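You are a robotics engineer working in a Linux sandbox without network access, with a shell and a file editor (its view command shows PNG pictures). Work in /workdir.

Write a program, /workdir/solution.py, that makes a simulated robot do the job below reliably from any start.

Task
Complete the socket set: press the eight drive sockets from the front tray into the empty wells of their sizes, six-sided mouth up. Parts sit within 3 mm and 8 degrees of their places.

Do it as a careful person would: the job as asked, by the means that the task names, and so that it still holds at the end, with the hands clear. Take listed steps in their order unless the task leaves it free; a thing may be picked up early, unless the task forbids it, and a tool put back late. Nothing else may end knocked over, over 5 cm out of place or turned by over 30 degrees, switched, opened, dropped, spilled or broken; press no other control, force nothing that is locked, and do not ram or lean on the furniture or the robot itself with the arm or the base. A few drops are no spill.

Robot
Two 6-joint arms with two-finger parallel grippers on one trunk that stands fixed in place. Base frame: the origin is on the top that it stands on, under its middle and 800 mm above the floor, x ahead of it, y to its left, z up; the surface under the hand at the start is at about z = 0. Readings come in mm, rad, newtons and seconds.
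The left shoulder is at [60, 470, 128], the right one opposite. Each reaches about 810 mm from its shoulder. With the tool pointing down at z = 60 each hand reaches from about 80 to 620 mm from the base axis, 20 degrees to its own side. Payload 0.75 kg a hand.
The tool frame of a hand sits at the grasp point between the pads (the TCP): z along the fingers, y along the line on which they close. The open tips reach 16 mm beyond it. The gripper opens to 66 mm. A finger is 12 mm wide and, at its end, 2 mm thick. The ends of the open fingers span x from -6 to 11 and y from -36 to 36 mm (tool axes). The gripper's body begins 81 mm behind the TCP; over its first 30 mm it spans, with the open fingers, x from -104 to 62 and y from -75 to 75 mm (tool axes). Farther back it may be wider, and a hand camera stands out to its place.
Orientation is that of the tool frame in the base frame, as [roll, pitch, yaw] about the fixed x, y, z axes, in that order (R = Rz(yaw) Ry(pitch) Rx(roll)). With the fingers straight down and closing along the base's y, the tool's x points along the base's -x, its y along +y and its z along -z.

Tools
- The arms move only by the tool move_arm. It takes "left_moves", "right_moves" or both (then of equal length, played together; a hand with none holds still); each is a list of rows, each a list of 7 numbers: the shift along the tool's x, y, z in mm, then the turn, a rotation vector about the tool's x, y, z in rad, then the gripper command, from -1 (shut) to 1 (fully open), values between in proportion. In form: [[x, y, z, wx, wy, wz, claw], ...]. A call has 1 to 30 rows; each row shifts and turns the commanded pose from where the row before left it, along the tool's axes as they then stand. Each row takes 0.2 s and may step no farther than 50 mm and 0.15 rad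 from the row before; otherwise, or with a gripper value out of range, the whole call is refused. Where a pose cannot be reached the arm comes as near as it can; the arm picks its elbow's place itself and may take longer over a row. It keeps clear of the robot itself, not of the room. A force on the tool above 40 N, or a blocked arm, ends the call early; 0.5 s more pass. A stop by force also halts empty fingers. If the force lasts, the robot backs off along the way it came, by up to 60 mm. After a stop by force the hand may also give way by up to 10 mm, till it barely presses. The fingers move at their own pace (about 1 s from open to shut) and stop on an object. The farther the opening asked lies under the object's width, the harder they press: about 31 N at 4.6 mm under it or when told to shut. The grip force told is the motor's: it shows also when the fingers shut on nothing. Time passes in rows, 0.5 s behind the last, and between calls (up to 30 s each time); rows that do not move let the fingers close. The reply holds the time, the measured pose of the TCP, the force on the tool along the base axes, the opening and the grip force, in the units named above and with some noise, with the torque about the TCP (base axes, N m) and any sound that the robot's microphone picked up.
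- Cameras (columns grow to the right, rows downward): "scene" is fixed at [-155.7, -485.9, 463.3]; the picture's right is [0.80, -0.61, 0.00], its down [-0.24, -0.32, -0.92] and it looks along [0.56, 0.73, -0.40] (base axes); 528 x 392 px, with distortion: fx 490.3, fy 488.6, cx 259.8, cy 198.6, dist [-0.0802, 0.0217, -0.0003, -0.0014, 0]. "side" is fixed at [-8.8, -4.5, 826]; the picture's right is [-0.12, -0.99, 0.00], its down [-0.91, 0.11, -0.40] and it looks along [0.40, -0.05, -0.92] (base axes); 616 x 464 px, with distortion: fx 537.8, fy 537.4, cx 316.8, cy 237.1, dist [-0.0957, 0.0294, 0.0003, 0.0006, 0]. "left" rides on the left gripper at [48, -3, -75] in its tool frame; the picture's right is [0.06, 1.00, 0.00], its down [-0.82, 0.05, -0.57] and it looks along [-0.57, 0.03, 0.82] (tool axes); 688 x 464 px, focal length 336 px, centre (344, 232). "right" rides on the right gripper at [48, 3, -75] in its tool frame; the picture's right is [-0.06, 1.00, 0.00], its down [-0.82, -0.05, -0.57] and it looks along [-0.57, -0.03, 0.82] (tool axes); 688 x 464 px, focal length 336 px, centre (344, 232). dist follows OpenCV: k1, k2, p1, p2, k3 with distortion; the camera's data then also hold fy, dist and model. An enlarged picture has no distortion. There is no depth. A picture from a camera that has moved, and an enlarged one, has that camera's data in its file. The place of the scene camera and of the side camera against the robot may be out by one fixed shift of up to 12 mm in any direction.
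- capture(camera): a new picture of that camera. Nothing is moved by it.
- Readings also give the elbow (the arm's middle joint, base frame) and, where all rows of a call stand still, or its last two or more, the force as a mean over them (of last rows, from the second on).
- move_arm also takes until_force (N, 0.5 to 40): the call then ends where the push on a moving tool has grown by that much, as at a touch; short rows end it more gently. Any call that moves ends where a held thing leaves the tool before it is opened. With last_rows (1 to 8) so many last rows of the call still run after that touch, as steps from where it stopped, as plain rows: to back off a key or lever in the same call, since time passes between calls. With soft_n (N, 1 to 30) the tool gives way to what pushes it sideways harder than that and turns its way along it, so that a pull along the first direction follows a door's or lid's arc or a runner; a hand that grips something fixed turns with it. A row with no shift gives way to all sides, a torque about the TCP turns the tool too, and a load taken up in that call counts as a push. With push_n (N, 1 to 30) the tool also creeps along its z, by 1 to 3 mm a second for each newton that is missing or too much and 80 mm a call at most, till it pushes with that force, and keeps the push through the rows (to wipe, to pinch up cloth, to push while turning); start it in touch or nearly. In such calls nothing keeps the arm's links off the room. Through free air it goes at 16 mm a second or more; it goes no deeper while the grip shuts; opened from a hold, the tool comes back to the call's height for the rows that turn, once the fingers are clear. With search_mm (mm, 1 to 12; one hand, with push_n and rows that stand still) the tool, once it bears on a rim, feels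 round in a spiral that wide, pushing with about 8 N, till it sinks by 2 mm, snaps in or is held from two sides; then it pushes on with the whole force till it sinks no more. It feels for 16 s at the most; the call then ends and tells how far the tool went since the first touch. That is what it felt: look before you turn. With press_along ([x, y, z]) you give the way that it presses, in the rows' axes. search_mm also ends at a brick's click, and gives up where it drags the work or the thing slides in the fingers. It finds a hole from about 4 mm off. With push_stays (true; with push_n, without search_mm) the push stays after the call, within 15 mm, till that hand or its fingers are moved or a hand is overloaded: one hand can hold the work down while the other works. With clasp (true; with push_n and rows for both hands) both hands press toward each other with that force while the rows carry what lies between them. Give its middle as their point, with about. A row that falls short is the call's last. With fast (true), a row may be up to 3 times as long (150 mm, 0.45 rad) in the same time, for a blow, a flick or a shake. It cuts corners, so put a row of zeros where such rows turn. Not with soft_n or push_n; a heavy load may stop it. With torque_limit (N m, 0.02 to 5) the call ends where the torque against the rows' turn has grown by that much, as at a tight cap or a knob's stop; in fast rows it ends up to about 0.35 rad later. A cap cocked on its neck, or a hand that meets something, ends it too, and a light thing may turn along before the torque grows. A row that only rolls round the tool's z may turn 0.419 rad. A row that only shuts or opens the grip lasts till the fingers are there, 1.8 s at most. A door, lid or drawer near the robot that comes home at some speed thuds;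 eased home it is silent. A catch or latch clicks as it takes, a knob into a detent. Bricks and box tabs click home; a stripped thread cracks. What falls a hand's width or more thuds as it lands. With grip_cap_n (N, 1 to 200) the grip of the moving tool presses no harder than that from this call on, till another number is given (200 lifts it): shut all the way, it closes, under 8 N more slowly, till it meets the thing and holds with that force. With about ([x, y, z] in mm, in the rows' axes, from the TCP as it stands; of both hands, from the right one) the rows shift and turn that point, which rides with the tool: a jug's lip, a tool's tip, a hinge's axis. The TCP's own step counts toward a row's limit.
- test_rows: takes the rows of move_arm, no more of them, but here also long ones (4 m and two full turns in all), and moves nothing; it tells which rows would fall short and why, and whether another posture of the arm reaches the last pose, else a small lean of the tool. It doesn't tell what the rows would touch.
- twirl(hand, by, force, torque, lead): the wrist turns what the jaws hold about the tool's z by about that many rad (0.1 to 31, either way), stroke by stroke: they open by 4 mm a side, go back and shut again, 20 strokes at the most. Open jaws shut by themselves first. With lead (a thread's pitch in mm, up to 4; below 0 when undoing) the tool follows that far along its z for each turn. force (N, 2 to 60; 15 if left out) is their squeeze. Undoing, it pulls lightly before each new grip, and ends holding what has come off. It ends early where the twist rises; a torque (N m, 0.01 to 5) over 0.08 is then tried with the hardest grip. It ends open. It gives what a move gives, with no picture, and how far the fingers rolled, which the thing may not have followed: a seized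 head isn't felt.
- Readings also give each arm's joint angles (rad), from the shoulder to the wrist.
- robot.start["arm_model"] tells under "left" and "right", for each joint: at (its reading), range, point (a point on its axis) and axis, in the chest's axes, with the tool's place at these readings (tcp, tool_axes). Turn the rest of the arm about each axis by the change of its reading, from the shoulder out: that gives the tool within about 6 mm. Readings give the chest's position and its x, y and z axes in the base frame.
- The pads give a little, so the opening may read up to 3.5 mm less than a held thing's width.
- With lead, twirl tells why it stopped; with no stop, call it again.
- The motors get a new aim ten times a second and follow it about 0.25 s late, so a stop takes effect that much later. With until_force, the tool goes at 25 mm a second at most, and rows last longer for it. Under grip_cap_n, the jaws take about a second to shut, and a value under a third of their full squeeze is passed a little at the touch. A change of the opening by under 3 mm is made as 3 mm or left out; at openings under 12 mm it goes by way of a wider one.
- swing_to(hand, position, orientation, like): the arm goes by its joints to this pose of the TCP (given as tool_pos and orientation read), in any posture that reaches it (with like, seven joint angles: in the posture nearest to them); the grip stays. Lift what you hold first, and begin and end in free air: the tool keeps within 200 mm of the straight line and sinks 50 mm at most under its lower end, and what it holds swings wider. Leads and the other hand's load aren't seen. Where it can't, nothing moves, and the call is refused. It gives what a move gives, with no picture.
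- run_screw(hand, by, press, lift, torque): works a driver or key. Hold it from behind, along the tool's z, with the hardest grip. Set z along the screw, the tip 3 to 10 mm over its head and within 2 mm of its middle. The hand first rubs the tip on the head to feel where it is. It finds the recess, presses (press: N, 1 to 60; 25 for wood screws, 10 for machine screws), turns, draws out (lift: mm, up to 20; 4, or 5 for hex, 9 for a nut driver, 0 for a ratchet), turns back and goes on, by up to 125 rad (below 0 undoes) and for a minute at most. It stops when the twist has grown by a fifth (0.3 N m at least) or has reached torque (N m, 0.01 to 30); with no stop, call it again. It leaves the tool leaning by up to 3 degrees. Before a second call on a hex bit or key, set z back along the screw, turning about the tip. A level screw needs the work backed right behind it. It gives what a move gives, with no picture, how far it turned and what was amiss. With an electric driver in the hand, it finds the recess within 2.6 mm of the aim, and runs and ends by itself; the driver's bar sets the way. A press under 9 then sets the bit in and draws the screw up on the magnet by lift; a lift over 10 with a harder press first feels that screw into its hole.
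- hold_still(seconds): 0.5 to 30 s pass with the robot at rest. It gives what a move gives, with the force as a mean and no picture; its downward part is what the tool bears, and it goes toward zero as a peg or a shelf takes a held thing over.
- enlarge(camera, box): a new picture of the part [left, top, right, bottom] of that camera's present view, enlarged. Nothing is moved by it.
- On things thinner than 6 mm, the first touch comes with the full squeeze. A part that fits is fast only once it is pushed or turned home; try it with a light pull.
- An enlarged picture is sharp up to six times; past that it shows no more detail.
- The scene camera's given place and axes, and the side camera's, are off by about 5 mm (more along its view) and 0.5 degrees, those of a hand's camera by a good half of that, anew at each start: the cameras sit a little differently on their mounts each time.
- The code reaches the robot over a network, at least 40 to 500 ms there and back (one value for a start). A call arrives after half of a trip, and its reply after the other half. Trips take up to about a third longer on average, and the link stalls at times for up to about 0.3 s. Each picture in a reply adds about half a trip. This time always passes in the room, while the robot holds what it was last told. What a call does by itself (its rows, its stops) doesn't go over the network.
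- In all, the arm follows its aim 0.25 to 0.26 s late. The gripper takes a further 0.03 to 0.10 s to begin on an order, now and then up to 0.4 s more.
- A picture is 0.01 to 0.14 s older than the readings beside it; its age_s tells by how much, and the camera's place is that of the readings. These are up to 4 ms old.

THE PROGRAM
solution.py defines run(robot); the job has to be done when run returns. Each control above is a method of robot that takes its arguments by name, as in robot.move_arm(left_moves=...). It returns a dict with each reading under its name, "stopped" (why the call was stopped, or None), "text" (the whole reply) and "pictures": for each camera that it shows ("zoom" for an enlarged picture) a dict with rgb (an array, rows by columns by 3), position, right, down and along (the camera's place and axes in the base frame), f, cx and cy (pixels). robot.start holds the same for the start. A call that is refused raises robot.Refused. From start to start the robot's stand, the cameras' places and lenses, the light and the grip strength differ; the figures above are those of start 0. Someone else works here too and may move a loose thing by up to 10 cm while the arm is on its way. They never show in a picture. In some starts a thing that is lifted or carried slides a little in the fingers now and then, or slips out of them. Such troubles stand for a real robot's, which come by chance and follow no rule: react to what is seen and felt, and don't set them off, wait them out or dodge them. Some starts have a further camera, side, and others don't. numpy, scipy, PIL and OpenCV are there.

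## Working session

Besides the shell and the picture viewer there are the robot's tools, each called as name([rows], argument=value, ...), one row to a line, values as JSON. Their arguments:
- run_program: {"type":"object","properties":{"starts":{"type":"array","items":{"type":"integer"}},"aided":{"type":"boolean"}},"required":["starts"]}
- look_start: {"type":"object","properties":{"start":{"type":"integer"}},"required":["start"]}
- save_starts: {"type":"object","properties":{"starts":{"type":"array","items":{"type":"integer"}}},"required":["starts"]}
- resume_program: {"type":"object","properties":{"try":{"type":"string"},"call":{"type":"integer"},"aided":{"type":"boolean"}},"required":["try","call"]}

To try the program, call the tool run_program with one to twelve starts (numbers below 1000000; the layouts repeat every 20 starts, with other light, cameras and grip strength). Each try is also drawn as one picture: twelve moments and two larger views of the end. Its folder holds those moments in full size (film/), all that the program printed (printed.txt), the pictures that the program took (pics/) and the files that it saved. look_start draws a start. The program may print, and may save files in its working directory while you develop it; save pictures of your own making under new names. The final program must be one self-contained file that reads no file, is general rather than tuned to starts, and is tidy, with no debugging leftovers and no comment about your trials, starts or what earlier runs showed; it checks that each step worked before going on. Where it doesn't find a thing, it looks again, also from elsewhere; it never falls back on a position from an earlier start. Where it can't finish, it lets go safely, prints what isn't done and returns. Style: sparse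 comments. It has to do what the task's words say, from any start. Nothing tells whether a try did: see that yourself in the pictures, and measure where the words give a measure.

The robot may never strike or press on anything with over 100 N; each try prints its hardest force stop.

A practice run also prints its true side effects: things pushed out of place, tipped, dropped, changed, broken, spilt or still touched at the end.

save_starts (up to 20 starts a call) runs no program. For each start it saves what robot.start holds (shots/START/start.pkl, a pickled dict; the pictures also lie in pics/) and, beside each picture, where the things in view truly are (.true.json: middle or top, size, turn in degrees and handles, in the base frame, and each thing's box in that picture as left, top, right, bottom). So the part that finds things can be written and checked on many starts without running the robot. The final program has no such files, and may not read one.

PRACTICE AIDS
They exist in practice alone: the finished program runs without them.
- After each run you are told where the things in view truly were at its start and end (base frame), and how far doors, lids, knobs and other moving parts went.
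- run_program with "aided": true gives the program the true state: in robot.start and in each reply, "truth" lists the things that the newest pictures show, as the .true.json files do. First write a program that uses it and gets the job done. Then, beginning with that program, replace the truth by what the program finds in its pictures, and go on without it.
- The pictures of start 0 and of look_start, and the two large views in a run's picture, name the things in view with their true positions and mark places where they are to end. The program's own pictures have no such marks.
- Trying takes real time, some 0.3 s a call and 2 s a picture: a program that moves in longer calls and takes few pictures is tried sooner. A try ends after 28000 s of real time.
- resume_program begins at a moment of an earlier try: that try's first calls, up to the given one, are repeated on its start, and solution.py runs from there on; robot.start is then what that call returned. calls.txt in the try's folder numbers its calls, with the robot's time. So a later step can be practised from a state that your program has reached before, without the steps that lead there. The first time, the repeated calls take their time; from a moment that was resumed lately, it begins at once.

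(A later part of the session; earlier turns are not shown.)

```bash
cd /workdir && cat src/c_arm.py src/d_map.py
```

```text
# ---------------------------------------------------------------- arms

# Spread of an arm's errors: joint zeros, gains, bends and sag; foot shift and tilt; camera shift and turn.
ERROR_SPREAD = np.concatenate([[0.04] * 6, [0.01] * 6, [0.006] * 6, [0.02] * 6,
                               [2.0, 2.0, 5.0], [0.004] * 3, [4.0] * 3, [0.005] * 3])
MID_ANGLES = np.array([0.7, 0.4, 1.3, 0.0, 1.4, 0.7])
STRETCH = 0.96                                                  # share of the full reach that is used
SLACK = np.array([0.008, 0.016, 0.012, 0.004, 0.003, 0.006])    # usual width of the joints' friction bands


class Arm:
    """Poses given to an arm are true poses of its fingers, in the map's frame."""

    def __init__(self, robot, side):
        start = robot.start
        self.robot, self.side, self.sign = robot, side, 1 if side == 'left' else -1
        self.chain = Chain(start['arm_model'][side], np.array(start['chest position']))
        view = View(start['pictures'][side])
        self.lens = self.chain.tool.T @ (view.C - self.chain.tcp)
        self.lens_axes = self.chain.tool.T @ view.R
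        self.optics = (view.f, view.c, view.gray.shape)
        self.true_lens = None
        self.errors = np.zeros(len(ERROR_SPREAD))
        self.fix = np.zeros(6)
        self.grip = 1.0
        self.read(start)
        self.resync()

    def read(self, reply):
        side = self.side
        R = Rotation.from_euler('xyz', reply[side + '_orientation']).as_matrix()
        q = np.array(reply[side + '_joint angles'])[self.chain.keep]
        self.q = self.chain.inverse(np.array(reply[side + '_tool_pos']), R, q, hold=200.0)
        self.width, self.squeeze = reply[side + '_grip_width'], reply[side + '_finger_force']
        self.force = np.array(reply[side + '_wrist_force'])
        self.reply = reply

    def resync(self):
        self.aim = self.q.copy()
        self.leads = np.outer([-0.5, 0.5], SLACK)

    def camera(self, q, slopes=False):
        """True camera pose at the joint readings q, and its slopes against the arm's errors."""
        e = self.errors
        p, R, points, axes = self.chain.forward(q)
        weights = [((points[1] + points[2]) / 2, 1.0, 2), ((points[2] + points[4]) / 2, 0.8, 4), ((points[4] + p) / 2, 0.8, 6)]
        load = sum(m * (np.cross(c - points, -UP) * axes).sum(1) * (np.arange(6) < n) for c, m, n in weights) / 500
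        terms = np.array([np.ones(6), np.sin(q - MID_ANGLES), 2 * (1 - np.cos(q - MID_ANGLES)), load])
        p, R, points, axes = self.chain.forward(q + (terms * e[:24].reshape(4, 6)).sum(0))
        foot, B = self.chain.points[0], turn(e[27:30])
        C = p + R @ (self.lens + e[30:33])
        pose = foot + B @ (C - foot) + e[24:27], B @ R @ turn(e[33:36]) @ self.lens_axes
        if not slopes:
            return pose
        joint = np.vstack([np.cross(axes, C - points).T, axes.T])
        eye, zero = np.eye(3), np.zeros((3, 3))
        rest = np.block([[eye, np.cross(eye, C - foot).T, R, zero], [zero, eye, zero, R]])
        return (*pose, np.hstack([joint * t for t in terms] + [rest]))

    def mount(self):
        """The camera's place and axes in the frame of the fingers."""
        place = self.lens + self.errors[30:33] if self.true_lens is None else self.true_lens
        return place, turn(self.errors[33:36]) @ self.lens_axes

    def hand_under(self, C, Rc):
        place, axes = self.mount()
        return C - Rc @ axes.T @ place, Rc @ axes.T

    def pose(self, q=None):
        C, Rc = self.camera(self.q if q is None else q)
        return self.hand_under(C + self.fix[:3], turn(self.fix[3:]) @ Rc)

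    def angles(self, p, R, q=None):
        q = self.q if q is None else q
        for _ in range(3):
            (p1, R1), (p0, R0, _, _) = self.pose(q), self.chain.forward(q)
            q = self.chain.inverse(p + R @ R1.T @ (p0 - p1), R @ R1.T @ R0, q)
        return q

    def heading(self, p):
        d = p - self.chain.points[1]
        return np.arctan2(d[1], d[0])

    def stance(self, target, point, swing=0.0):
        """A pose that has a point of the hand at target: fingers down, leaning outwards only as reach demands."""
        yaw = self.heading(target)
        for lean in np.arange(0, 0.9, 0.03):
            R = attitude(yaw, lean) @ turn([0, 0, swing])
            if self.chain.stretch(target - R @ point, R) < STRETCH:
                break
        return target - R @ point, R

    def play(self, aims, rest=0, **options):
        """Sends joint aims, one to a row."""
        rows = []
        p0, R0 = self.chain.forward(self.aim)[:2]
        for q in aims:
            p1, R1 = self.chain.forward(q)[:2]
            w = turn_of(R0.T @ R1)
            n = int(max(norm(p1 - p0) / 48, norm(w) / 0.145)) + 1
            for k in range(n):
                shift = (R0 @ turn(w * k / n)).T @ (p1 - p0) / n
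                rows.append([*map(float, shift), *map(float, w / n), self.grip])
            p0, R0 = p1, R1
        rows += [[0.0] * 6 + [self.grip]] * rest
        for k in range(0, len(rows), 30):
            self.read(self.robot.move_arm(**{self.side + '_moves': rows[k:k + 30]}, **options))
            if self.reply['stopped']:
                self.resync()
                raise Trouble('a move was stopped: ' + self.reply['stopped'])
        if len(aims):
            self.aim = np.array(aims[-1])

    def travel(self, *poses, speed=30.0):
        """Straight lines through the poses, easing in and out of each."""
        aims, q = [], self.q
        lead = self.aim - self.q
        p0, R0 = self.pose()
        for p1, R1 in poses:
            w = turn_of(R1 @ R0.T)
            n = int(1.4 * max(norm(p1 - p0) / speed, norm(w) / 0.14)) + 2
            for k in range(1, n + 1):
                t = (1 - np.cos(np.pi * k / n)) / 2
                before, q = q, self.angles(p0 + t * (p1 - p0), turn(w * t) @ R0, q)
                lead = np.clip(lead + np.sign(q - before) * np.minimum(0.5 * SLACK, 3 * np.abs(q - before)), -0.35 * SLACK, 0.35 * SLACK)
                aims.append(q + lead)
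            p0, R0 = p1, R1
        self.play(aims, rest=1)
        self.leads = (self.aim - self.q) / 2 + np.outer([-0.5, 0.5], SLACK)

    def place_of(self, point):
        p, R = self.pose()
        return p + R @ point

    def arm_angles(self, point, goal, q, joints=(0, 1, 2)):
        """The angles q, with only some joints changed so that a point of the hand comes nearest to goal."""
        q, joints = q.copy(), list(joints)
        for _ in range(3):
            p, R = self.pose(q)
            t, S, points, axes = self.chain.forward(q)
            J = np.cross(axes, t + S @ point - points).T[:, joints]
            q[joints] += np.linalg.lstsq(J, goal - p - R @ point, rcond=None)[0]
        return q

    def push(self, dq, rows=2):
        """Moves the joints' aims on by dq."""
        self.play([self.aim + dq * k / rows for k in range(1, rows + 1)], rest=1)

    def hop(self, dq):
        """Moves joints that stick and slip by about dq; short hops take a run-up."""
        way, every = (dq > 0).astype(int), np.arange(6)
        goal = np.where(dq == 0, self.aim, self.q + dq + self.leads[way, every])
        short = (dq != 0) & (np.abs(dq) < 0.006)
        start = np.where(short, goal - 0.02 * np.sign(dq), self.aim)
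        n = 2 + int(np.abs(dq).max() / 0.015)
        self.play([start] * (3 if short.any() else 0) + [start + (goal - start) * k / n for k in range(1, n + 1)], rest=1)
        self.leads[way, every] += np.where(dq == 0, 0, 0.6 * (self.aim - self.q - self.leads[way, every]))

    def side_error(self, point, goal):
        return (self.arm_angles(point, goal, self.q) - self.q)[0] * norm((goal - self.chain.points[0])[:2])

    def outward(self, p):
        return at_level(unit((p - self.chain.points[0])[:2]), 0)

    def above(self, point, goal, R, height):
        """The pose from which shoulder and elbow alone lower point to goal, with the hand then at R."""
        final = self.angles(goal - R @ point, R)
        return self.pose(self.arm_angles(point, goal + height * UP - 2 * self.outward(goal), final, (1, 2)))

    def line_up(self, point, goal, R=None, tol=0.4):
        """Sets the wrist (if R is given) and the waist as they must be when point is at goal."""
        if R is not None:
            final = self.angles(goal - R @ point, R)
            for k in range(6):
                dq = np.where(np.abs(final - self.q) > np.array([9, 9, 9, 0.008, 0.008, 0.05]) * (1 + k / 5), final - self.q, 0)
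                if not dq.any():
                    break
                self.hop(dq)
        for _ in range(8):
            p = self.place_of(point)
            beyond = (p - goal) @ self.outward(goal)
            if beyond < 0.5 + 0.08 * (p[2] - goal[2]):
                break
            dq = self.arm_angles(point, p - (beyond + 1) * self.outward(goal), self.q, (1, 2)) - self.q
            self.push(dq + 0.3 * SLACK * np.sign(dq))
        for k in range(14):
            side = self.side_error(point, goal)
            if abs(side) < tol * (1 + k / 8):
                break
            self.hop(np.eye(6)[0] * side / norm((goal - self.chain.points[0])[:2]))

    def slide(self, point, goal, step=4.0, feel=None):
        """Leads a point of the hand along the vertical through goal, by shoulder and elbow alone.

        Neither joint turns back on the way, so their friction stays the same. With feel (N) it ends at a touch.
        Tells whether the point arrived."""
        p = self.place_of(point)
        way = np.sign(goal[2] - p[2])
        ways = np.sign(self.arm_angles(point, p + 5 * way * UP, self.q, (1, 2)) - self.q)
        free = []
        for _ in range(60):
            left = (goal[2] - p[2]) * way
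            if left < 0.6:
                return True
            level = p[2] + way * min(step, left)
            dq = self.arm_angles(point, at_level(goal, level), self.q, (1, 2)) - self.q
            if dq[2] * ways[2] < 0:
                dq = (self.arm_angles(point, at_level(p, level), self.q, (1,)) - self.q)
            dq = np.where(dq * ways > 0, np.clip(dq, -0.03, 0.03), 0)
            self.push(dq)
            before, p = p, self.place_of(point)
            TRACE('      z %.1f out %.2f side %.2f' % (p[2], (goal - p) @ self.outward(goal), self.side_error(point, goal)), self.force, (1e3 * (self.aim - self.q)).round())
            if feel and self.force[2] - self.weight > feel and (p[2] - before[2]) * way < 0.6 * min(step, left):
                return False
        return False

    def fingers(self, width, **options):
        self.grip = float(np.clip(2 * width / OPEN - 1, -1, 1))
        self.play([], rest=1, **options)

    def picture(self, around=None, zoom=2.0):
        """A picture with the camera pose that the error model expects; enlarged round a map point if given."""
        if around is None:
            view = View(self.robot.capture(camera=self.side)['pictures'][self.side])
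        else:
            f, c, (h, w) = self.optics
            C, Rc = self.camera(self.q)
            d = (around - C) @ Rc
            half = np.array([w, h]) / zoom / 2
            middle = np.clip(d[:2] / d[2] * f + c, half, np.array([w, h]) - half)
            box = [int(round(x)) for x in (*(middle - half), *(middle + half))]
            view = View(self.robot.enlarge(camera=self.side, box=box)['pictures']['zoom'])
        R = view.R @ self.lens_axes.T
        view.arm, view.q = self, self.chain.inverse(view.C - R @ self.lens, R, self.q)
        view.C, view.R = self.camera(view.q)
        return view


# ---------------------------------------------------------------- the map

VIEW_SPREAD = np.array([0.25] * 3 + [0.002] * 3)    # what the error model leaves unexplained in a camera pose


class Mark:
    """A level socket rim: middle p and mid-line radius; its height is expected at level, give or take spread."""

    def __init__(self, p, mid, level=TOP - 1, spread=2.5):
        self.p, self.mid, self.level, self.spread = np.array(p, float), mid, level, spread
        self.seen = []
        self.present = True

    @property
    def outer(self):
        return self.mid + float(np.median([rim.wall for _, rim in self.seen])) / 2


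def rim_misfit(C, R, rays, p, mid, f):
    """Misfits of rays to level circles, in units of their noise, with slopes for the camera and the circle."""
    d = np.einsum('...ij,...j->...i', R, rays)
    t = (p[..., 2] - C[..., 2]) / d[:, 2]
    e = (C + d * t[:, None] - p)[:, :2]
    rho = np.maximum(np.linalg.norm(e, axis=1), 1e-6)
    m = np.column_stack([e, -(e * d[:, :2]).sum(1) / d[:, 2]]) / rho[:, None]
    noise = t * np.hypot(0.25 / f, 0.0003) * np.linalg.norm(m, axis=1)
    r = (rho - mid) / noise
    m = m / noise[:, None] + np.outer(r / (t * d[:, 2]), UP)
    return r, np.column_stack([m, np.cross(d * t[:, None], m), -m, -1 / noise])


class Map:
    def __init__(self, arms):
        self.arms, self.views, self.marks = arms, [], []

    def add(self, view, pairs):
        if view not in self.views:
            self.views.append(view)
        for mark, rim in pairs:
            mark.seen.append((view, rim))
            if mark not in self.marks:
                self.marks.append(mark)

    def adjust(self, rounds=3):
        """Gauss-Newton over the arms' errors, the camera poses and the marks."""
        views, marks, ne = self.views, self.marks, len(ERROR_SPREAD)
        index = {view: i for i, view in enumerate(views)}
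        sights = [(index[view], j, rim.rays[::2]) for j, mark in enumerate(marks) for view, rim in mark.seen]
        if not sights:
            return
        rays = np.vstack([r for _, _, r in sights])
        vi, mi = (np.concatenate([[s[k]] * len(s[2]) for s in sights]) for k in (0, 1))
        v0 = ne * len(self.arms)
        m0 = v0 + 6 * len(views)
        size = m0 + 4 * len(marks)
        columns = np.hstack([v0 + 6 * vi[:, None] + np.arange(6), m0 + 4 * mi[:, None] + np.arange(4)])
        for k in range(rounds):
            r, J = rim_misfit(np.array([v.C for v in views])[vi], np.array([v.R for v in views])[vi], rays,
                              np.array([m.p for m in marks])[mi], np.array([m.mid for m in marks])[mi],
                              np.array([v.f for v in views])[vi])
            soft = 1.5 * 3.0 ** max(rounds - 3 - k, 0)
            w = 1 / np.sqrt(1 + (r / soft) ** 2)
            J = sparse.csr_matrix(((J * w[:, None]).ravel(), columns.ravel(), np.arange(len(r) + 1) * 10), (len(r), size))
            H, g = (J.T @ J).toarray(), J.T @ (w * r)

            def tie(cols, slopes, misfit):
                H[np.ix_(cols, cols)] += slopes.T @ slopes
                g[cols] += slopes.T @ misfit

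            for a, arm in enumerate(self.arms):
                tie(a * ne + np.arange(ne), np.diag(1 / ERROR_SPREAD), arm.errors / ERROR_SPREAD)
                if arm.true_lens is not None:
                    tie(a * ne + np.arange(30, 33), np.eye(3), arm.lens + arm.errors[30:33] - arm.true_lens)
            for i, view in enumerate(views):
                C, R, slopes = view.arm.camera(view.q, slopes=True)
                cols = np.r_[self.arms.index(view.arm) * ne + np.arange(ne), v0 + 6 * i + np.arange(6)]
                tie(cols, np.hstack([-slopes, np.eye(6)]) / VIEW_SPREAD[:, None],
                    np.r_[view.C - C, turn_of(view.R @ R.T)] / VIEW_SPREAD)
            for j, mark in enumerate(marks):
                tie(m0 + 4 * j + np.arange(4), np.diag([0.01, 0.01, 1 / mark.spread, 0.01]),
                    np.array([0, 0, (mark.p[2] - mark.level) / mark.spread, 0]))
            step = -cho_solve(cho_factor(H), g)
            for arm, d in zip(self.arms, step[:v0].reshape(-1, ne)):
                arm.errors += d
            for view, d in zip(views, step[v0:m0].reshape(-1, 6)):
                view.C, view.R = view.C + d[:3], turn(d[3:]) @ view.R
            for mark, d in zip(marks, step[m0:].reshape(-1, 4)):
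                mark.p, mark.mid = mark.p + d[:3], mark.mid + d[3]
        for view in views:
            C, R = view.arm.camera(view.q) if view is views[-1] else (None, None)
            if C is not None:
                view.arm.fix = np.r_[view.C - C, turn_of(view.R @ R.T)]

    def weed(self):
        """Drops the sightings that do not fit. Tells whether there were any."""
        dropped = False
        for mark in self.marks:
            misfit = [np.median(np.abs(rim_misfit(v.C, v.R, rim.rays, mark.p, mark.mid, v.f)[0])) for v, rim in mark.seen]
            if misfit and max(misfit) > 1.6:
                del mark.seen[int(np.argmax(misfit))]
                dropped = True
        self.marks = [m for m in self.marks if m.seen]
        return dropped

    def explore(self, view, doubt):
        """Takes in a picture whose pose may be out by about doubt: finds its rims and ties them to known marks."""
        rims = find_rims(view, TOP - 1)
        known = [m for m in self.marks if m.present]
        fresh = [Mark(rim.centre, rim.mid) for rim in rims]
        self.add(view, zip(fresh, rims))
        self.adjust(4)
        for new, old in match_marks(fresh, known, doubt):
            old.seen += new.seen
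            self.marks.remove(new)
        self.adjust(6)
        while self.weed():
            self.adjust(2)

    def track(self, view):
        """Takes in a picture whose pose is nearly known. Returns the marks that it shows."""
        shown = []
        for _ in range(2):
            pairs = []
            for mark in self.marks:
                uv = view.project(mark.p)
                inside = (uv > -5).all() and (uv < np.array(view.gray.shape[::-1]) + 5).all()
                if mark.present and mark not in shown and inside and norm(mark.p - view.C) < 300:
                    rim = trace_rim(view, mark.p, mark.outer, reach=1.8)
                    if (rim and rim.cover > 0.5 and rim.both > 0.3 and rim.oval < 0.04 and rim.bright > 90
                            and abs(rim.mid - mark.mid) < 0.25 + 0.02 * mark.mid and norm(rim.centre - mark.p) < 2.5):
                        pairs.append((mark, rim))
            if not pairs:
                break
            self.add(view, pairs)
            shown += [mark for mark, _ in pairs]
            self.adjust(4 if max(norm(rim.centre - mark.p) for mark, rim in pairs) > 0.8 else 2)
        if self.weed():
            self.adjust(2)
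        return [m for m in shown if any(v is view for v, _ in m.seen)]


def match_marks(fresh, known, doubt):
    """Pairs of marks that are the same rim, under the likeliest small shift, turn and scaling."""
    if not fresh or not known:
        return []
    a, b = (np.array([m.p[0] + 1j * m.p[1] for m in marks]) for marks in (fresh, known))
    ra, rb = (np.array([m.mid for m in marks]) for marks in (fresh, known))
    alike = np.abs(ra[:, None] - rb) < 0.35 + 0.004 * doubt * rb + 0.02 * rb
    best = (-np.inf, [])
    seeds = [(i, b[j] - a[i]) for i, j in zip(*np.nonzero(alike & (np.abs(a[:, None] - b) < 3 * doubt)))]
    for i, shift in seeds + [(0, 0j)]:
        moved, twist = a + shift, 0j
        for _ in range(3):
            gap = np.abs(moved[:, None] - b)
            near = np.where(alike, gap, 99.0).argmin(1)
            hit = np.where(alike, gap, 99.0).min(1) < 4.5
            if hit.any():
                x, y = a[hit] - a[hit].mean(), b[near[hit]] - a[hit]
                shift = y.mean()
                twist = (np.conj(x) * (y - shift)).sum() / ((np.abs(x) ** 2).sum() + (250 / doubt) ** 2)
                moved = a + shift + twist * (a - a[hit].mean())
        clash = ~hit & (gap < ra[:, None] + rb).any(1)
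        score = 3 * (1 - (np.abs(moved - b[near])[hit] / 6) ** 2).sum() - 2 * clash.sum() - abs(shift / doubt) ** 2
        if score > best[0]:
            best = (score, [(fresh[k], known[near[k]]) for k in np.nonzero(hit)[0]])
    return best[1]
```

```bash
cd /workdir && cat src/e_case.py src/f_job.py dev/hook.py dev/lab.py dev/exp6.py dev/mk.sh
```

```text
# ---------------------------------------------------------------- the case

def best_line(points, direction):
    """The line near that direction through most of the points: (point, direction, members)."""
    best = np.zeros(len(points), bool)
    for i, p in enumerate(points):
        for q in points[:i]:
            if norm(q - p) > 60 and abs(unit(q - p) @ direction) > 0.9:
                d = unit(q - p)
                near = np.abs((points - p) @ [-d[1], d[0]]) < 3.5
                if near.sum() > best.sum():
                    best = near
    if best.sum() < 5:
        return None
    middle = points[best].mean(0)
    d = np.linalg.svd(points[best] - middle)[2][0]
    return middle, d * np.sign(d @ direction), best


class Case:
    """The seated sockets stand in three rows round the tray: left, back and right."""

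    def __init__(self, marks):
        marks = [m for m in marks if len(m.seen) >= 2 and abs(m.p[2] - TOP) < 3]
        P = np.array([m.p[:2] for m in marks]).reshape(-1, 2)
        one = best_line(P, np.array([1.0, 0.0]))
        other = one and best_line(P[np.abs(P[:, 1] - one[0][1]) > 150], one[1])
        if not other:
            raise Trouble('the side rows of the case were not found')
        self.ahead = unit(one[1] + other[1])
        self.left = np.array([-self.ahead[1], self.ahead[0]])
        self.sides = sorted([one[0] @ self.left, other[0] @ self.left])
        local = self.local(P)
        between = (local[:, 1] > self.sides[0] + 20) & (local[:, 1] < self.sides[1] - 20)
        rows = P[between & (local[:, 0] > np.median(local[~between, 0]) + 60)]
        back = best_line(rows, self.left)
        if not back:
            raise Trouble('the back row of the case was not found')
        self.back = back[0] @ self.ahead
        self.seated = sorted((m for m in marks if abs(self.inset(m.p)) < 9), key=lambda m: self.bearing(m.p))
        self.front = min(self.local(m.p)[0] for m in self.seated)

    def local(self, p):
        return np.asarray(p)[..., :2] @ np.column_stack([self.ahead, self.left])

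    def place(self, x, y, z):
        return at_level(x * self.ahead + y * self.left, z)

    def inset(self, p):
        """How far a point lies inside the three rows."""
        x, y = self.local(p)
        return min(self.back - x, y - self.sides[0], self.sides[1] - y)

    def bearing(self, p):
        x, y = self.local(p)
        return np.arctan2(y - np.mean(self.sides), x - self.back + 200)

    def gaps(self):
        """Places in the rows that are wide enough for a well: (middle, width, the two neighbours)."""
        found = []
        for a, b in zip(self.seated, self.seated[1:]):
            d = b.p - a.p
            width = norm(d) - a.outer - b.outer
            if 13 < width < 45:
                found.append((at_level(a.p + unit(d) * (a.outer + width / 2), DECK), width, (a, b)))
        return found



SPOKES = np.array([[np.cos(a), np.sin(a), 0] for a in np.arange(72) * np.pi / 36])


def lifted(view, P, z):
    """Where the lines of sight to the points pass the level z."""
    return (P + (view.C - P) * ((z - P[..., 2:]) / (view.C[2] - P[..., 2:])))[..., :2]


def find_circle(views, guess, span, radii, sign, visible, scale=4.0):
    """The best level circle near guess that is brighter outside (sign 1) or inside (-1): score, middle, radius."""
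    half = span + radii.max() + 2
    lo, steps = guess[:2] - half, np.arange(-span, span + 0.1, 0.5)
    grid = np.stack(np.meshgrid(steps, steps, indexing='ij'), -1) + guess[:2]
    ij = np.rint((grid[:, :, None, None] + radii[:, None, None] * SPOKES[:, :2] - lo) * scale).astype(int)
    i, j = ij[..., 0], ij[..., 1]
    score, count = 0, 20
    for view in views:
        flat = cv2.GaussianBlur(np.log(view.flatten(guess[2], lo, lo + 2 * half, scale) + 8), (0, 0), 1.6)
        gx, gy = (g[i, j] for g in np.gradient(flat, 1 / scale))
        ok = visible(view, np.dstack([*(lo[:, None, None] + np.indices(flat.shape) / scale), np.full(flat.shape, guess[2])]))[i, j]
        edge = sign * (gx * SPOKES[:, 0] + gy * SPOKES[:, 1]) - np.abs(gx * SPOKES[:, 1] - gy * SPOKES[:, 0])
        score, count = score + (ok * np.tanh(np.maximum(edge, 0) / 0.3)).sum(-1), count + ok.sum(-1)
    score = score / count
    i, j, k = np.unravel_index(score.argmax(), score.shape)
    return score.max(), at_level(grid[i, j], guess[2]), radii[k]


def refine_circle(views, c, r, sign, visible, spread):
    """Middle and radius to a fraction of a pixel; the level may change by about spread."""
    off, level, pull = np.arange(-1.5, 1.5, 0.05), c[2], (0.3 / spread) ** 2
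    for window in (1.0, 0.7, 0.5):
        A, b = [], []
        for view in views:
            profile = view.sample(c + SPOKES[:, None] * (r + off)[:, None])
            i, height = peaks(sign * gaussian_filter1d(profile, 5, axis=1, order=1) / 0.05, np.abs(off) < window)
            d = c + r * SPOKES - view.C
            ok = (height > 2) & visible(view, view.C + d)
            A.append(np.column_stack([SPOKES[:, :2], -(d * SPOKES).sum(1) / d[:, 2], np.ones(len(d))])[ok])
            b.append((off[0] + 0.05 * i)[ok])
        A, b, x = np.vstack(A), np.concatenate(b), np.zeros(4)
        for _ in range(8):
            w = 1 / (1 + ((b - A @ x) / 0.25) ** 2) ** 2
            x = np.linalg.solve(A.T @ (A * w[:, None]) + np.diag([0.01, 0.01, pull, 0.01]),
                                A.T @ (w * b) + [0, 0, pull * (level - c[2]), 0])
        c, r = c + x[:3], r + x[3]
    return c, r


class Well:
    """An empty well, measured by the edges of its mouth and floor and kept relative to its two neighbours."""

    def __init__(self, views, gap, seated):
        middle, width, self.neighbours = gap
        posts = [m for m in seated if norm(m.p - middle) < 60]

        def in_sight(view, P):
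            return np.all([np.linalg.norm(lifted(view, P, z) - m.p[:2], axis=-1) > m.outer + 1.3
                           for m in posts for z in (DECK + 1, DECK + 6, TOP)], axis=0)

        def through_mouth(view, P):
            return in_sight(view, P) & (np.linalg.norm(lifted(view, P, DECK) - mouth[:2], axis=-1) < wide - 1)

        self.mouth_score, mouth, wide = find_circle(views, middle, 5, np.arange(-4, 2, 0.4) + width / 2, 1, in_sight)
        mouth, wide = refine_circle(views, mouth, wide, 1, in_sight, 0.01)
        self.floor_score, floor, radius = max(
            (find_circle(views, at_level(mouth, z), 1.5, np.arange(wide - 4.8, wide - 1.5, 0.3), -1, through_mouth)
             for z in np.arange(-30, -23, 1.5) + TOP), key=lambda found: found[0])
        floor, self.radius = refine_circle(views, floor, radius, -1, through_mouth, 2.0)
        self.depth = TOP - floor[2] + 0.8
        self.offset = floor - np.mean([m.p for m in self.neighbours], axis=0)
        self.score = min(self.mouth_score + 0.1, self.floor_score) * (norm((floor - mouth)[:2]) < 2)

    def at(self, z):
        return at_level(np.mean([m.p for m in self.neighbours], axis=0) + self.offset, z)


# ---------------------------------------------------------------- the job

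class Job:
    def __init__(self, robot):
        self.robot = robot
        self.arms = [Arm(robot, 'left'), Arm(robot, 'right')]
        self.map = Map(self.arms)
        self.case = None

    def park(self, arm):
        p, R = arm.pose()
        arm.travel((at_level(p, max(p[2], 150)), R), (np.array([290.0, 340.0 * arm.sign, 220.0]), attitude()))

    def survey(self):
        self.park(self.arms[1])
        spots = [(260, 50, 170), (240, 110, 150), (230, 210, 150), (320, 210, 150), (410, 210, 150), (480, 170, 140),
                 (420, 70, 130), (330, 50, 140)]
        for arm in self.arms:
            views = []
            for k, (x, y, z) in enumerate(spots):
                arm.travel((np.array([x, y * arm.sign, z], float), attitude()))
                views.append(arm.picture())
                self.map.explore(views[-1], doubt=(14, 8, 6)[k] if k < 3 else 4)
            arm.true_lens = camera_on_fingers(views, arm.lens, arm.lens_axes)
            self.park(arm)
        self.case = Case(self.map.marks)
        for mark in self.case.seated:
            mark.level, mark.spread = TOP, 0.05
        self.map.adjust(4)


    def find_wells(self):
        self.wells = []
        gaps = self.case.gaps()
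        for arm in self.arms:
            mine = [g for g in gaps if min(self.arms, key=lambda a: norm(g[0] - a.chain.points[1])) is arm]
            for gap in sorted(mine, key=lambda g: -abs(self.case.bearing(g[0]))):
                views = []
                for swing in (0.7, -0.7):
                    arm.travel(arm.stance(gap[0], np.array([15.0, 0, 70]), swing))
                    views.append(arm.picture(gap[0], 2.0))
                    self.map.track(views[-1])
                well = Well(views, gap, self.case.seated)
                print(well.at(0).round(2), 'scores %.2f %.2f' % (well.mouth_score, well.floor_score), 'd %.1f depth %.1f' % (2 * well.radius, well.depth))
                if well.score > 0.42:
                    self.wells.append(well)
            self.park(arm)


# ---- development harness
import pickle, time, traceback, os
np.set_printoptions(suppress=True, linewidth=200, precision=2)
class Rec:
    def __init__(s, robot):
        s._r, s.start, s.Refused, s.log = robot, robot.start, robot.Refused, []
    def __getattr__(s, name):
        f = getattr(s._r, name)
        def call(**kw):
            rep = f(**kw); s.log.append((name, kw, rep)); return rep
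        return call
    def save(s):
        pickle.dump((s.start, s.log), open('log.pkl', 'wb'))
class _P(pickle.Pickler):
    def persistent_id(s, o):
        if isinstance(o, Rec): return 'robot'
        if isinstance(o, type) and globals().get(o.__name__) is o and o.__name__ != 'Rotation': return 'class:' + o.__name__
        if isinstance(o, np.ndarray) and o.ndim >= 2 and o.shape[0] > 300 and o.shape[1] > 300: return 'image'
def keep(job, name):
    _P(open(name + '.job', 'wb')).dump(job); print('kept', name, 'at call', len(job.robot.log))
def restore(robot, path):
    class U(pickle.Unpickler):
        def persistent_load(s, k):
            return robot if k == 'robot' else None if k == 'image' else globals()[k[6:]]
    return U(open(path, 'rb')).load()
def truth(robot, near):
    for n, k, rep in reversed(robot.log):
        if rep.get('truth'):
            ts = [t for t in rep['truth'] if 'socket' in t['name']]
            t = min(ts, key=lambda t: norm(np.array(t['centre'])[:2] - near[:2]))
            return {k: v for k, v in t.items() if k not in ('box', 'name')}

VERBOSE = [True]
def TRACE(*a):
    if VERBOSE[0]: print(*a)


def held(job, arm, sock, top, axis):
    p, R = arm.pose()
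    view = arm.picture(p + R @ top, 4.0)
    place, axes = arm.mount()
    B = turn_onto(attitude() @ axis, -UP) @ attitude()
    local = view.posed(B @ (place - top), B @ axes)
    rims = [r for r in find_rims(local, 0.0, box=(np.array([-30, -30.]), np.array([30, 30.]))) if abs(r.mid / sock.mid - 1) < 0.15]
    if not rims: print('no held rim'); return None
    rim = min(rims, key=lambda r: norm(r.centre))
    c, n = rim.centre, UP
    for _ in range(2):
        c, n, e = circle_pose(local, rim, sock.mid, c, n)
        rim = trace_rim(local, c, sock.outer, n, reach=0.8, n=96) or rim
    c, n, e = circle_pose(local, rim, sock.mid, c, n)
    t2, a2 = top + B.T @ c, -B.T @ n
    print('held top', t2.round(2), 'axis', np.degrees(a2[:2]).round(1), 'e %.3f cover %.2f' % (e, rim.cover), 'width', arm.width, arm.squeeze)
    return t2, a2

def plan(job, sock, well):
    best = None
    for arm in job.arms:
        for pitch in np.arange(0, 0.7, 0.03):
            ok = True
            for p in (sock.p + 15 * UP, well.at(70.0)):
                R = attitude(arm.heading(p), pitch)
                ok &= arm.chain.stretch(p - R @ [3, 0, 8], R) < STRETCH
            if ok:
                if best is None or pitch < best[1]: best = arm, pitch
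                break
    return best

def pick(job, sock, well, depth=8.0):
    arm, pitch = plan(job, sock, well)
    print('PICK', arm.side, 'pitch', round(np.degrees(pitch)), sock.p, 2 * sock.outer)
    G = np.array([3.0, 0, TIP - depth])
    R = attitude(arm.heading(sock.p), pitch)
    arm.grip = 2 * (2 * sock.outer + 16) / OPEN - 1
    arm.travel(arm.above(G, sock.p, R, 36))
    job.map.track(arm.picture())
    print('fix', arm.fix.round(3), sock.p)
    arm.line_up(G, sock.p, R, tol=1.0)
    arm.slide(G, sock.p, 7)
    arm.fingers(0)
    print('closed', arm.width, arm.squeeze, truth(job.robot, sock.p))
    sock.present = False
    axis = R.T @ -UP
    h = held(job, arm, sock, G, axis)
    p, R1 = arm.pose()
    arm.travel((p + 55 * UP, R1))
    h = held(job, arm, sock, G, axis)
    print(truth(job.robot, sock.p))
    return arm, pitch, h

def hover(job, arm, pitch, h, sock, well, L):
    top, axis = h
    R = attitude(arm.heading(well.at(0)), pitch)
    R = turn_onto(R @ axis, -UP) @ R
    foot = top + axis * L
    arm.travel(arm.above(foot, well.at(DECK), R, 36))
    top, axis = held(job, arm, sock, top, axis)
    R = turn_onto(R @ axis, -UP) @ R
    foot = top + axis * L
    arm.line_up(foot, well.at(DECK), R, tol=1.5)
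    arm.slide(foot, well.at(46), 6)
    shown = job.map.track(arm.picture())
    print('shown', len(shown), 'fix', arm.fix.round(3), truth(job.robot, well.at(0)), arm.pose()[0] + arm.pose()[1] @ (top + foot) / 2)
    return top, axis, foot, R

def show(job, arm, tag, pt):
    p, R = arm.pose()
    print(tag, (p + R @ pt).round(2), 'tilt', np.degrees(R[:2, 2]).round(1), 'F', arm.force, 'lead', (1e3 * (arm.aim - arm.q)).round(0), 'stop', arm.reply['stopped'])
def extra(arm):
    return [l for l in arm.reply['text'].split('\n') if not any(l.startswith(k) for k in ('left_', 'right_', 'chest', 'clock', 'left joints', 'right joints'))]
def quiet(f, *a):
    import io, contextlib
    with contextlib.redirect_stdout(io.StringIO()): return f(*a)
def run(robot):
    robot = Rec(robot)
    try:
        job = restore(robot, '/workdir/runs/010_start0/wells.job')
        for a in job.arms: a.leads = np.outer([-0.5, 0.5], SLACK); a.weight = 0.0
        sock = min(job.map.marks, key=lambda m: norm(m.p[:2] - [329, 150]))
        well = min(job.wells, key=lambda w: norm(w.at(0)[:2] - [511, 175]))
        L = 27.0
        arm, pitch, h = pick(job, sock, well)
        top, axis, foot, R = hover(job, arm, pitch, h, sock, well, L)
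        for k, off in enumerate([(0, 0), (1, 0), (0, 1), (-1, 0), (0, -1), (2, 0), (0, 2), (1, 1), (1, -1), (-1, 1), (2, 2), (-2, 2), (3, 0), (0, 3), (-2, 0), (2, -1), (1, 2)]):
            off = np.array([*off, 0.0]); n = len(robot.log)
            arm.travel(arm.above(foot, well.at(DECK) + off, R, 34))
            top, axis = quiet(held, job, arm, sock, top, axis) or (top, axis)
            R = turn_onto(R @ axis, -UP) @ R; foot = top + axis * L
            arm.line_up(foot, well.at(DECK) + off, R, tol=0.5); n1 = len(robot.log)
            arm.slide(foot, well.at(44) + off, 5)
            arm.line_up(foot, well.at(DECK) + off, tol=0.5)
            arm.slide(foot, well.at(30) + off, 4, feel=4); n2 = len(robot.log)
            ok = arm.slide(foot, well.at(22) + off, 2, feel=4)
            t2, a2 = quiet(held, job, arm, sock, top, axis) or (top, axis)
            print('PECK', off[:2], ok, 'at', (arm.place_of(t2 + L * a2) - well.at(0)).round(1), 'top', t2[2].round(1), 'tilt', np.degrees((arm.pose()[1] @ a2)[:2]).round(1), 'calls', n1 - n, n2 - n1, len(robot.log) - n2, arm.force[2])
            VERBOSE[0] = k < 1
            arm.slide(foot, at_level(arm.place_of(foot), 43), 6)
    finally:
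        robot.save()
cat src/*.py dev/hook.py "$@" > solution.py
```

View /workdir/start0/pics/000_side.png

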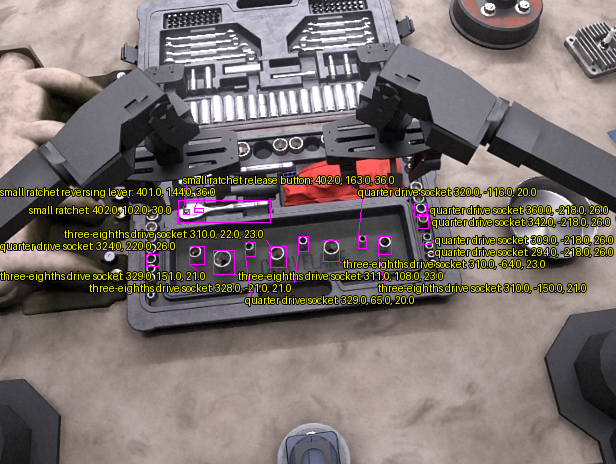

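```bash
cd /workdir && ls runs runs/018* runs/018*/pics | head -80 && cat dev/exp7.py dev/rp.py dev/sheet.py dev/fake.py dev/u11.py && cat runs/018*/printed.txt | tail -60
```

```text
runs:
002_start1
003_start0
004_start0
005_start0
005_start1
005_start6
006_start0
006_start6
007_start0
008_start0
009_start0
010_start0
011_start0
012_start0
013_start0
014_start0
015_start0
016_start0
017_start0
018_start0

runs/018_start0:
calls.txt
film
film.png
log.pkl
pics
printed.txt
solution.py

runs/018_start0/pics:
099_left.json
099_left.png
107_zoom.json
107_zoom.png
110_zoom.json
110_zoom.png
112_zoom.json
112_zoom.png
116_left.json
116_left.png
118_zoom.json
118_zoom.png
137_zoom.json
137_zoom.png
147_zoom.json
147_zoom.png
165_zoom.json
165_zoom.png
174_zoom.json
174_zoom.png
190_zoom.json
190_zoom.png
199_zoom.json
199_zoom.png
209_zoom.json
209_zoom.png
218_zoom.json
218_zoom.png
238_zoom.json
238_zoom.png
248_zoom.json
248_zoom.png
266_zoom.json
266_zoom.png
276_zoom.json
276_zoom.png
290_zoom.json
290_zoom.png
300_zoom.json
300_zoom.png
322_zoom.json
322_zoom.png
332_zoom.json
332_zoom.png
354_zoom.json
354_zoom.png
361_zoom.json
361_zoom.png
def raw(arm, d, n=3, rest=1, **kw):
    R = arm.chain.forward(arm.q)[1]
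    rows = [[*map(float, R.T @ np.array(d) / n), 0, 0, 0, arm.grip]] * n + [[0.0] * 6 + [arm.grip]] * rest
    arm.read(arm.robot.move_arm(**{arm.side + '_moves': rows}, **kw))
def run(robot):
    robot = Rec(robot)
    try:
        job = restore(robot, '/workdir/runs/012_start0/above.job')
        sock = min(job.map.marks, key=lambda m: norm(m.p[:2] - [329, 150]))
        well = min(job.wells, key=lambda w: norm(w.at(0)[:2] - [511, 175]))
        arm, L = job.arms[0], 27.0
        arm.leads = np.outer([-0.5, 0.5], SLACK)
        arm.read(robot.start)
        top, axis = np.array([2.5, 0.4, 11.4]), np.array([0, 0, 1.])
        import io, contextlib
        def where(tag):
            nonlocal top, axis
            with contextlib.redirect_stdout(io.StringIO()):
                top, axis = held(job, arm, sock, top, axis) or (top, axis)
            p, R = arm.pose(); f = p + R @ (top + L * axis); a = R @ axis
            print(tag, 'foot', (f - well.at(0)).round(1), 'at deck', (f + a * (27 - f[2]) / a[2] - well.at(0))[:2].round(1), 'top', top.round(1), 'F', arm.force)
        where('start')
        for level in (19, 24):
            for k in range(25):
                if arm.place_of(top + L * axis)[2] > level - 1: break
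                raw(arm, [0, 0, 2.5])
            where('level')
            for d in ([1, 0], [-1, 0], [0, 1], [0, -1]):
                d = np.array([*d, 0.0])
                raw(arm, 4 * d); where('%s 4' % d[:2])
                raw(arm, 3 * d); where('%s 7' % d[:2])
                raw(arm, -7 * d)
    finally:
        robot.save()
import pickle, glob, time, sys
import numpy as np
np.set_printoptions(suppress=True, linewidth=160, precision=2)
def load_src(g):
    for f in sorted(glob.glob('/workdir/src/*.py')):
        exec(compile(open(f).read(), f, 'exec'), g)
class Replay:
    class Refused(Exception): pass
        s.start, s.log = pickle.load(open(path + '/log.pkl', 'rb')); s.i = 0
    def __getattr__(s, name):
        def call(**kw):
            n, k, rep = s.log[s.i]; s.i += 1
            assert n == name, (n, name, s.i)
            return rep
        return call
def load_all(g, *files):
    load_src(g)
    for f in ('dev/hook.py',) + files: exec(compile(open('/workdir/' + f).read(), f, 'exec'), g)
def pics_of(path):
    s, log = pickle.load(open(path + '/log.pkl', 'rb'))
    return [list(r['pictures'].values())[0] for n, k, r in log if r.get('pictures')]
import sys, cv2, numpy as np
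from rp import pics_of
ims = [p['rgb'] for p in pics_of('runs/' + sys.argv[1])]
print(len(ims))
sel = [ims[int(k)] for k in sys.argv[2:]]
n = 2 if len(sel) <= 4 else 3
w = 1032 // n; h = int(w * 464 / 688)
sel = [cv2.resize(i, (w, h), interpolation=cv2.INTER_AREA) for i in sel]
while len(sel) % n: sel.append(sel[0] * 0)
cv2.imwrite('v/a.png', np.vstack([np.hstack(sel[i:i+n]) for i in range(0, len(sel), n)])[..., ::-1])
from rp import *
class Fake:
    """Kinematics and friction only."""
    def __init__(s, g, job):
        s.g, s.log, s.rng = g, [], np.random.default_rng(1)
        s.st = {a.side: dict(arm=a, aim=a.aim.copy(), q=a.q.copy(), pose=a.chain.forward(a.aim)[:2]) for a in job.arms}
    def move_arm(s, **kw):
        g = s.g; rep = dict(stopped=None, text='')
        for side, st in s.st.items():
            ch = st['arm'].chain
            for row in kw.get(side + '_moves', []):
                assert np.linalg.norm(row[:3]) <= 50 and np.linalg.norm(row[3:6]) <= 0.15
                p, R = st['pose']; st['pose'] = p + R @ row[:3], R @ g['turn'](row[3:6])
                st['aim'] = ch.inverse(*st['pose'], st['aim'])
                lead = (st['aim'] - st['q']) * 1e3 - [2, -2, -3, -7, 4, 0]
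                edge = np.array([6.5, 10, 6, 5, 5, 4]); land = np.array([4, 10, 6, 1, 1, 2]) + s.rng.normal(size=6) * [1.5, .3, .3, 2, 2, 1]
                st['q'] = np.where(np.abs(lead) > edge, st['q'] + (lead - np.sign(lead) * land) * 1e-3, st['q'])
            p, R = ch.forward(st['q'])[:2]
            rep.update({side + '_tool_pos': p.round(1), side + '_orientation': g['Rotation'].from_matrix(R).as_euler('xyz').round(3), side + '_joint angles': np.insert(st['q'], 2, 0).round(3),
                        side + '_grip_width': 20, side + '_finger_force': 30, side + '_wrist_force': [0, 0, 0]})
        s.log.append(('move_arm', kw, rep)); return rep
from fake import *
load_all(globals())
job = restore(None, 'runs/010_start0/wells.job'); robot = Fake(globals(), job)
for a in job.arms: a.robot = robot; a.leads = np.outer([-0.5, 0.5], SLACK); a.weight = 0
arm = job.arms[0]; w = job.wells[2]; foot = np.array([1, 0, 35.]); R = attitude(arm.heading(w.at(0)))
arm.travel(arm.above(foot, w.at(27), R, 35))
arm.line_up(foot, w.at(27), R); print(len(robot.log))
arm.slide(foot, w.at(30), 4); arm.slide(foot, w.at(22), 2, 4); arm.slide(foot, w.at(43), 6)
      z 51.9 out 1.41 side 1.46 [-8.   5.4 -1.4] [ -4.  10. -20.  -3.   7.   2.]
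      z 45.4 out 0.36 side 1.28 [-8.5  6.3 -1.7] [ -4.   5. -14.  -2.  -0.   0.]
shown 2 fix [ 0.07  0.02 -0.09 -0.   -0.    0.  ] {'centre': [510.0, 176.0, 59.0], 'size': [21.0, 21.0, 27.0], 'yaw': 100.0, 'tilt': 1, 'foot_top_z': [46.0, 73.0]} [512.97 175.4   58.82]
      z 56.3 out 2.30 side -0.55 [-7.9  5.  -2.3] [-1.  4. -6. -6. -0.  4.]
      z 50.9 out 1.40 side -0.61 [-8.5  4.1 -2. ] [ -1.   8. -15.  -6.   2.   4.]
      z 45.9 out -0.22 side -0.38 [-8.2  5.1 -1.7] [ -1.   8. -15.  -6.   3.   3.]
      z 44.5 out -0.30 side -0.49 [-6.9  4.4 -1.7] [ -1.   8. -14.  -6.   3.   3.]
      z 39.5 out 0.21 side -0.35 [-6.9  5.1 -0.4] [-0.  2. -7. -6. -4.  3.]
      z 37.1 out -1.14 side -0.42 [-6.6  3.8 -0.5] [ -1.   7. -10.  -7.   3.   3.]
      z 33.4 out -0.57 side -0.31 [-5.4  4.1  0.8] [-0.  6. -7. -6.  0.  3.]
      z 29.9 out 1.01 side -0.30 [-6.5  4.5 -0.4] [-1.  4. -5. -6. -6.  3.]
      z 26.5 out 0.69 side -0.48 [-8.3  5.3 -1.2] [ -1.   5. -10.  -6.  -3.   3.]
      z 26.3 out -0.95 side -0.21 [-9.4  6.2  2.1] [-0.  6. -6. -6. -4.  3.]
      z 23.2 out -0.78 side 0.55 [-8.5  5.6 -1.6] [ 1.  3. -4. -6. -4.  4.]
      z 22.7 out -0.75 side 0.55 [-6.7  4.3 -0.7] [ 1.  3. -3. -6. -5.  4.]
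      z 22.3 out -1.31 side 0.53 [-5.5  3.7  0.5] [ 1.  4. -3. -6. -2.  4.]
PECK [0. 0.] True at [ 1.2 -0.  22.3] top 10.5 tilt [-0.6  0.7] calls 5 8 6 0.5
      z 21.5 out -0.11 side -0.17 [ 4.8 -3.1 -0.4] [  1. -10.  -1.  -6.   2.   3.]
      z 21.5 out 0.68 side -0.30 [ 7.8 -5.1 -1. ] [  1. -24.   5.  -8.  -2.   3.]
      z 27.0 out -0.39 side 0.54 [ 8.3 -6.  -0.8] [  1. -25.   4.  -5.   1.   4.]
      z 34.5 out -0.14 side -0.15 [ 9.2 -6.3 -0.5] [  1. -21.   3.  -7.   1.   4.]
      z 40.0 out 0.82 side 0.42 [ 8.6 -6.2  0.4] [  1. -21.   1.  -4.   0.   4.]
      z 40.6 out 2.99 side 0.12 [ 0.7 -0.5 -3. ] [  1. -26.   1.  -5. -10.   4.]
      z 43.9 out 0.21 side -0.33 [ 7.2 -4.5 -1.1] [  1. -24.   2.  -8.  -1.   4.]
      z 51.7 out -1.71 side 0.46 [ 6.  -4.5  0.9] [ -2. -14.   4.  -8.   3.   4.]
      z 50.4 out -0.93 side 0.47 [ 5.1 -3.6  2.1] [-2. -4. -2. -8.  6.  4.]
      z 48.5 out 1.50 side 0.66 [-4.9  2.3 -0.9] [-2.  2. -1. -8. -3.  3.]
      z 44.4 out 1.29 side 0.70 [-5.9  2.7 -0.6] [ -2.   7. -10.  -8.  -1.   3.]
      z 40.2 out 1.27 side 0.52 [-6.5  3.9 -0.9] [ 4.  4. -5. -4. -3.  1.]
      z 35.9 out 0.84 side 0.26 [-7.1  3.4 -0.8] [  3.   7. -13.  -4.   1.   1.]
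      z 31.4 out 0.04 side 0.40 [-7.7  4.5 -1.5] [  4.   6. -12.  -4.   1.   1.]
      z 30.2 out -0.37 side 0.30 [-7.3  4.9 -2.7] [ 3.  4. -8. -4. -2.  1.]
      z 30.2 out -1.30 side -0.30 [-4.1  2.9 -0.7] [ 2.  8. -7. -4.  2.  1.]
      z 26.8 out -0.14 side -0.28 [-1.7  2.3  0.3] [ 2.  4. -5. -4. -3.  1.]
      z 26.7 out -0.97 side -0.30 [-2.7  3.1 -0.2] [ 2.  8. -6. -4.  1.  1.]
      z 26.7 out -0.77 side -0.45 [-6.1  4.5  1.2] [ 2. 10. -4. -4. -2.  1.]
      z 26.6 out -1.56 side -0.47 [0.9 1.1 6.4] [ 2. 14. -4. -4.  2.  1.]
PECK [1. 0.] False at [ 2.1 -1.3 26.7] top 10.5 tilt [ 0.5 -0.3] calls 4 9 6 6.4
PECK [0. 1.] True at [ 0.9  0.7 20.1] top 10.5 tilt [-0.3  0.1] calls 3 8 6 0.3
PECK [-1.  0.] False at [-7.3  3.8 26.9] top 10.5 tilt [-0.5  0.9] calls 4 5 2 5.1
PECK [ 0. -1.] False at [-0.  -1.6 25.4] top 13.1 tilt [-5.5  0.1] calls 6 8 6 4.8
PECK [2. 0.] False at [ 3.4 -1.  31.5] top 12.8 tilt [ 0.4 -0.6] calls 7 10 2 5.3
PECK [0. 2.] False at [ 0.8  2.2 31.4] top 12.8 tilt [-0.9  0.9] calls 3 10 2 5.7
PECK [1. 1.] False at [ 2.3  0.  25.8] top 12.9 tilt [-0.  -0.3] calls 6 13 4 5.6
PECK [ 1. -1.] True at [ 1.   0.1 22. ] top 12.8 tilt [-1.2  0.5] calls 6 12 5 -1.3
PECK [-1.  1.] True at [ 0.8  0.6 21.4] top 12.8 tilt [-0.2 -0.4] calls 4 9 6 -0.7
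Traceback (most recent call last):
  File "solution.py", line 1034, in run
    arm.travel(arm.above(foot, well.at(DECK) + off, R, 34))
    ~~~~~~~~~~^^^^^^^^^^^^^^^^^^^^^^^^^^^^^^^^^^^^^^^^^^^^^
  File "solution.py", line 436, in travel
    self.play(aims, rest=1)
    ~~~~~~~~~^^^^^^^^^^^^^^
  File "solution.py", line 418, in play
    raise Trouble('a move was stopped: ' + self.reply['stopped'])
<run_path>.Trouble: a move was stopped: stopped in row 3 (left hand): the held thing left the tool; the commanded pose is now the measured one
```

```bash
cd /workdir && python dev/sheet.py 018_start0 0 1 3 4 && cat shots/0/pics/*side.true.json 2>/dev/null | head -c 1500; ls shots | head -30
```

```text
25
{"time_s": 0.0, "things": [{"name": "three-eighths drive socket", "centre": [311.0, 108.0, 23.0], "size": [30.0, 30.0, 30.0], "yaw": -90.0, "tilt": 0, "foot_top_z": [8.0, 38.0], "box": [213, 250, 234, 274]}, {"name": "three-eighths drive socket", "centre": [310.0, -64.0, 23.0], "size": [27.0, 27.0, 30.0], "yaw": -90.0, "tilt": 0, "foot_top_z": [8.0, 38.0], "box": [323, 240, 339, 261]}, {"name": "three-eighths drive socket", "centre": [310.0, 22.0, 23.0], "size": [24.0, 24.0, 30.0], "yaw": 83.0, "tilt": 0, "foot_top_z": [8.0, 38.0], "box": [270, 246, 286, 267]}, {"name": "three-eighths drive socket", "centre": [329.0, 151.0, 21.0], "size": [21.0, 21.0, 27.0], "yaw": 83.0, "tilt": 0, "foot_top_z": [8.0, 35.0], "box": [189, 246, 204, 264]}, {"name": "three-eighths drive socket", "centre": [310.0, -150.0, 21.0], "size": [19.0, 19.0, 27.0], "yaw": 78.0, "tilt": 0, "foot_top_z": [8.0, 35.0], "box": [378, 236, 391, 254]}, {"name": "three-eighths drive socket", "centre": [328.0, -21.0, 21.0], "size": [17.0, 17.0, 27.0], "yaw": 87.0, "tilt": 0, "foot_top_z": [8.0, 35.0], "box": [298,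 236, 308, 251]}, {"name": "quarter drive socket", "centre": [329.0, 65.0, 20.0], "size": [14.0, 14.0, 25.0], "yaw": 80.0, "tilt": 0, "foot_top_z": [8.0, 33.0], "box": [245, 242, 255, 256]}, {"name": "quarter drive socket", "centre": [320.0, -116.0, 20.0], "size": [12.0, 12.0, 25.0], "yaw": -9.0, "tilt": 0, "foot_top_z": [8.0, 33.0], "box": [358, 235, 366, 248]}, {"name": "small ratchet reversing lever", "0
1
10
11
12
13
14
15
16
17
18
19
2
3
4
5
6
7
8
9
```

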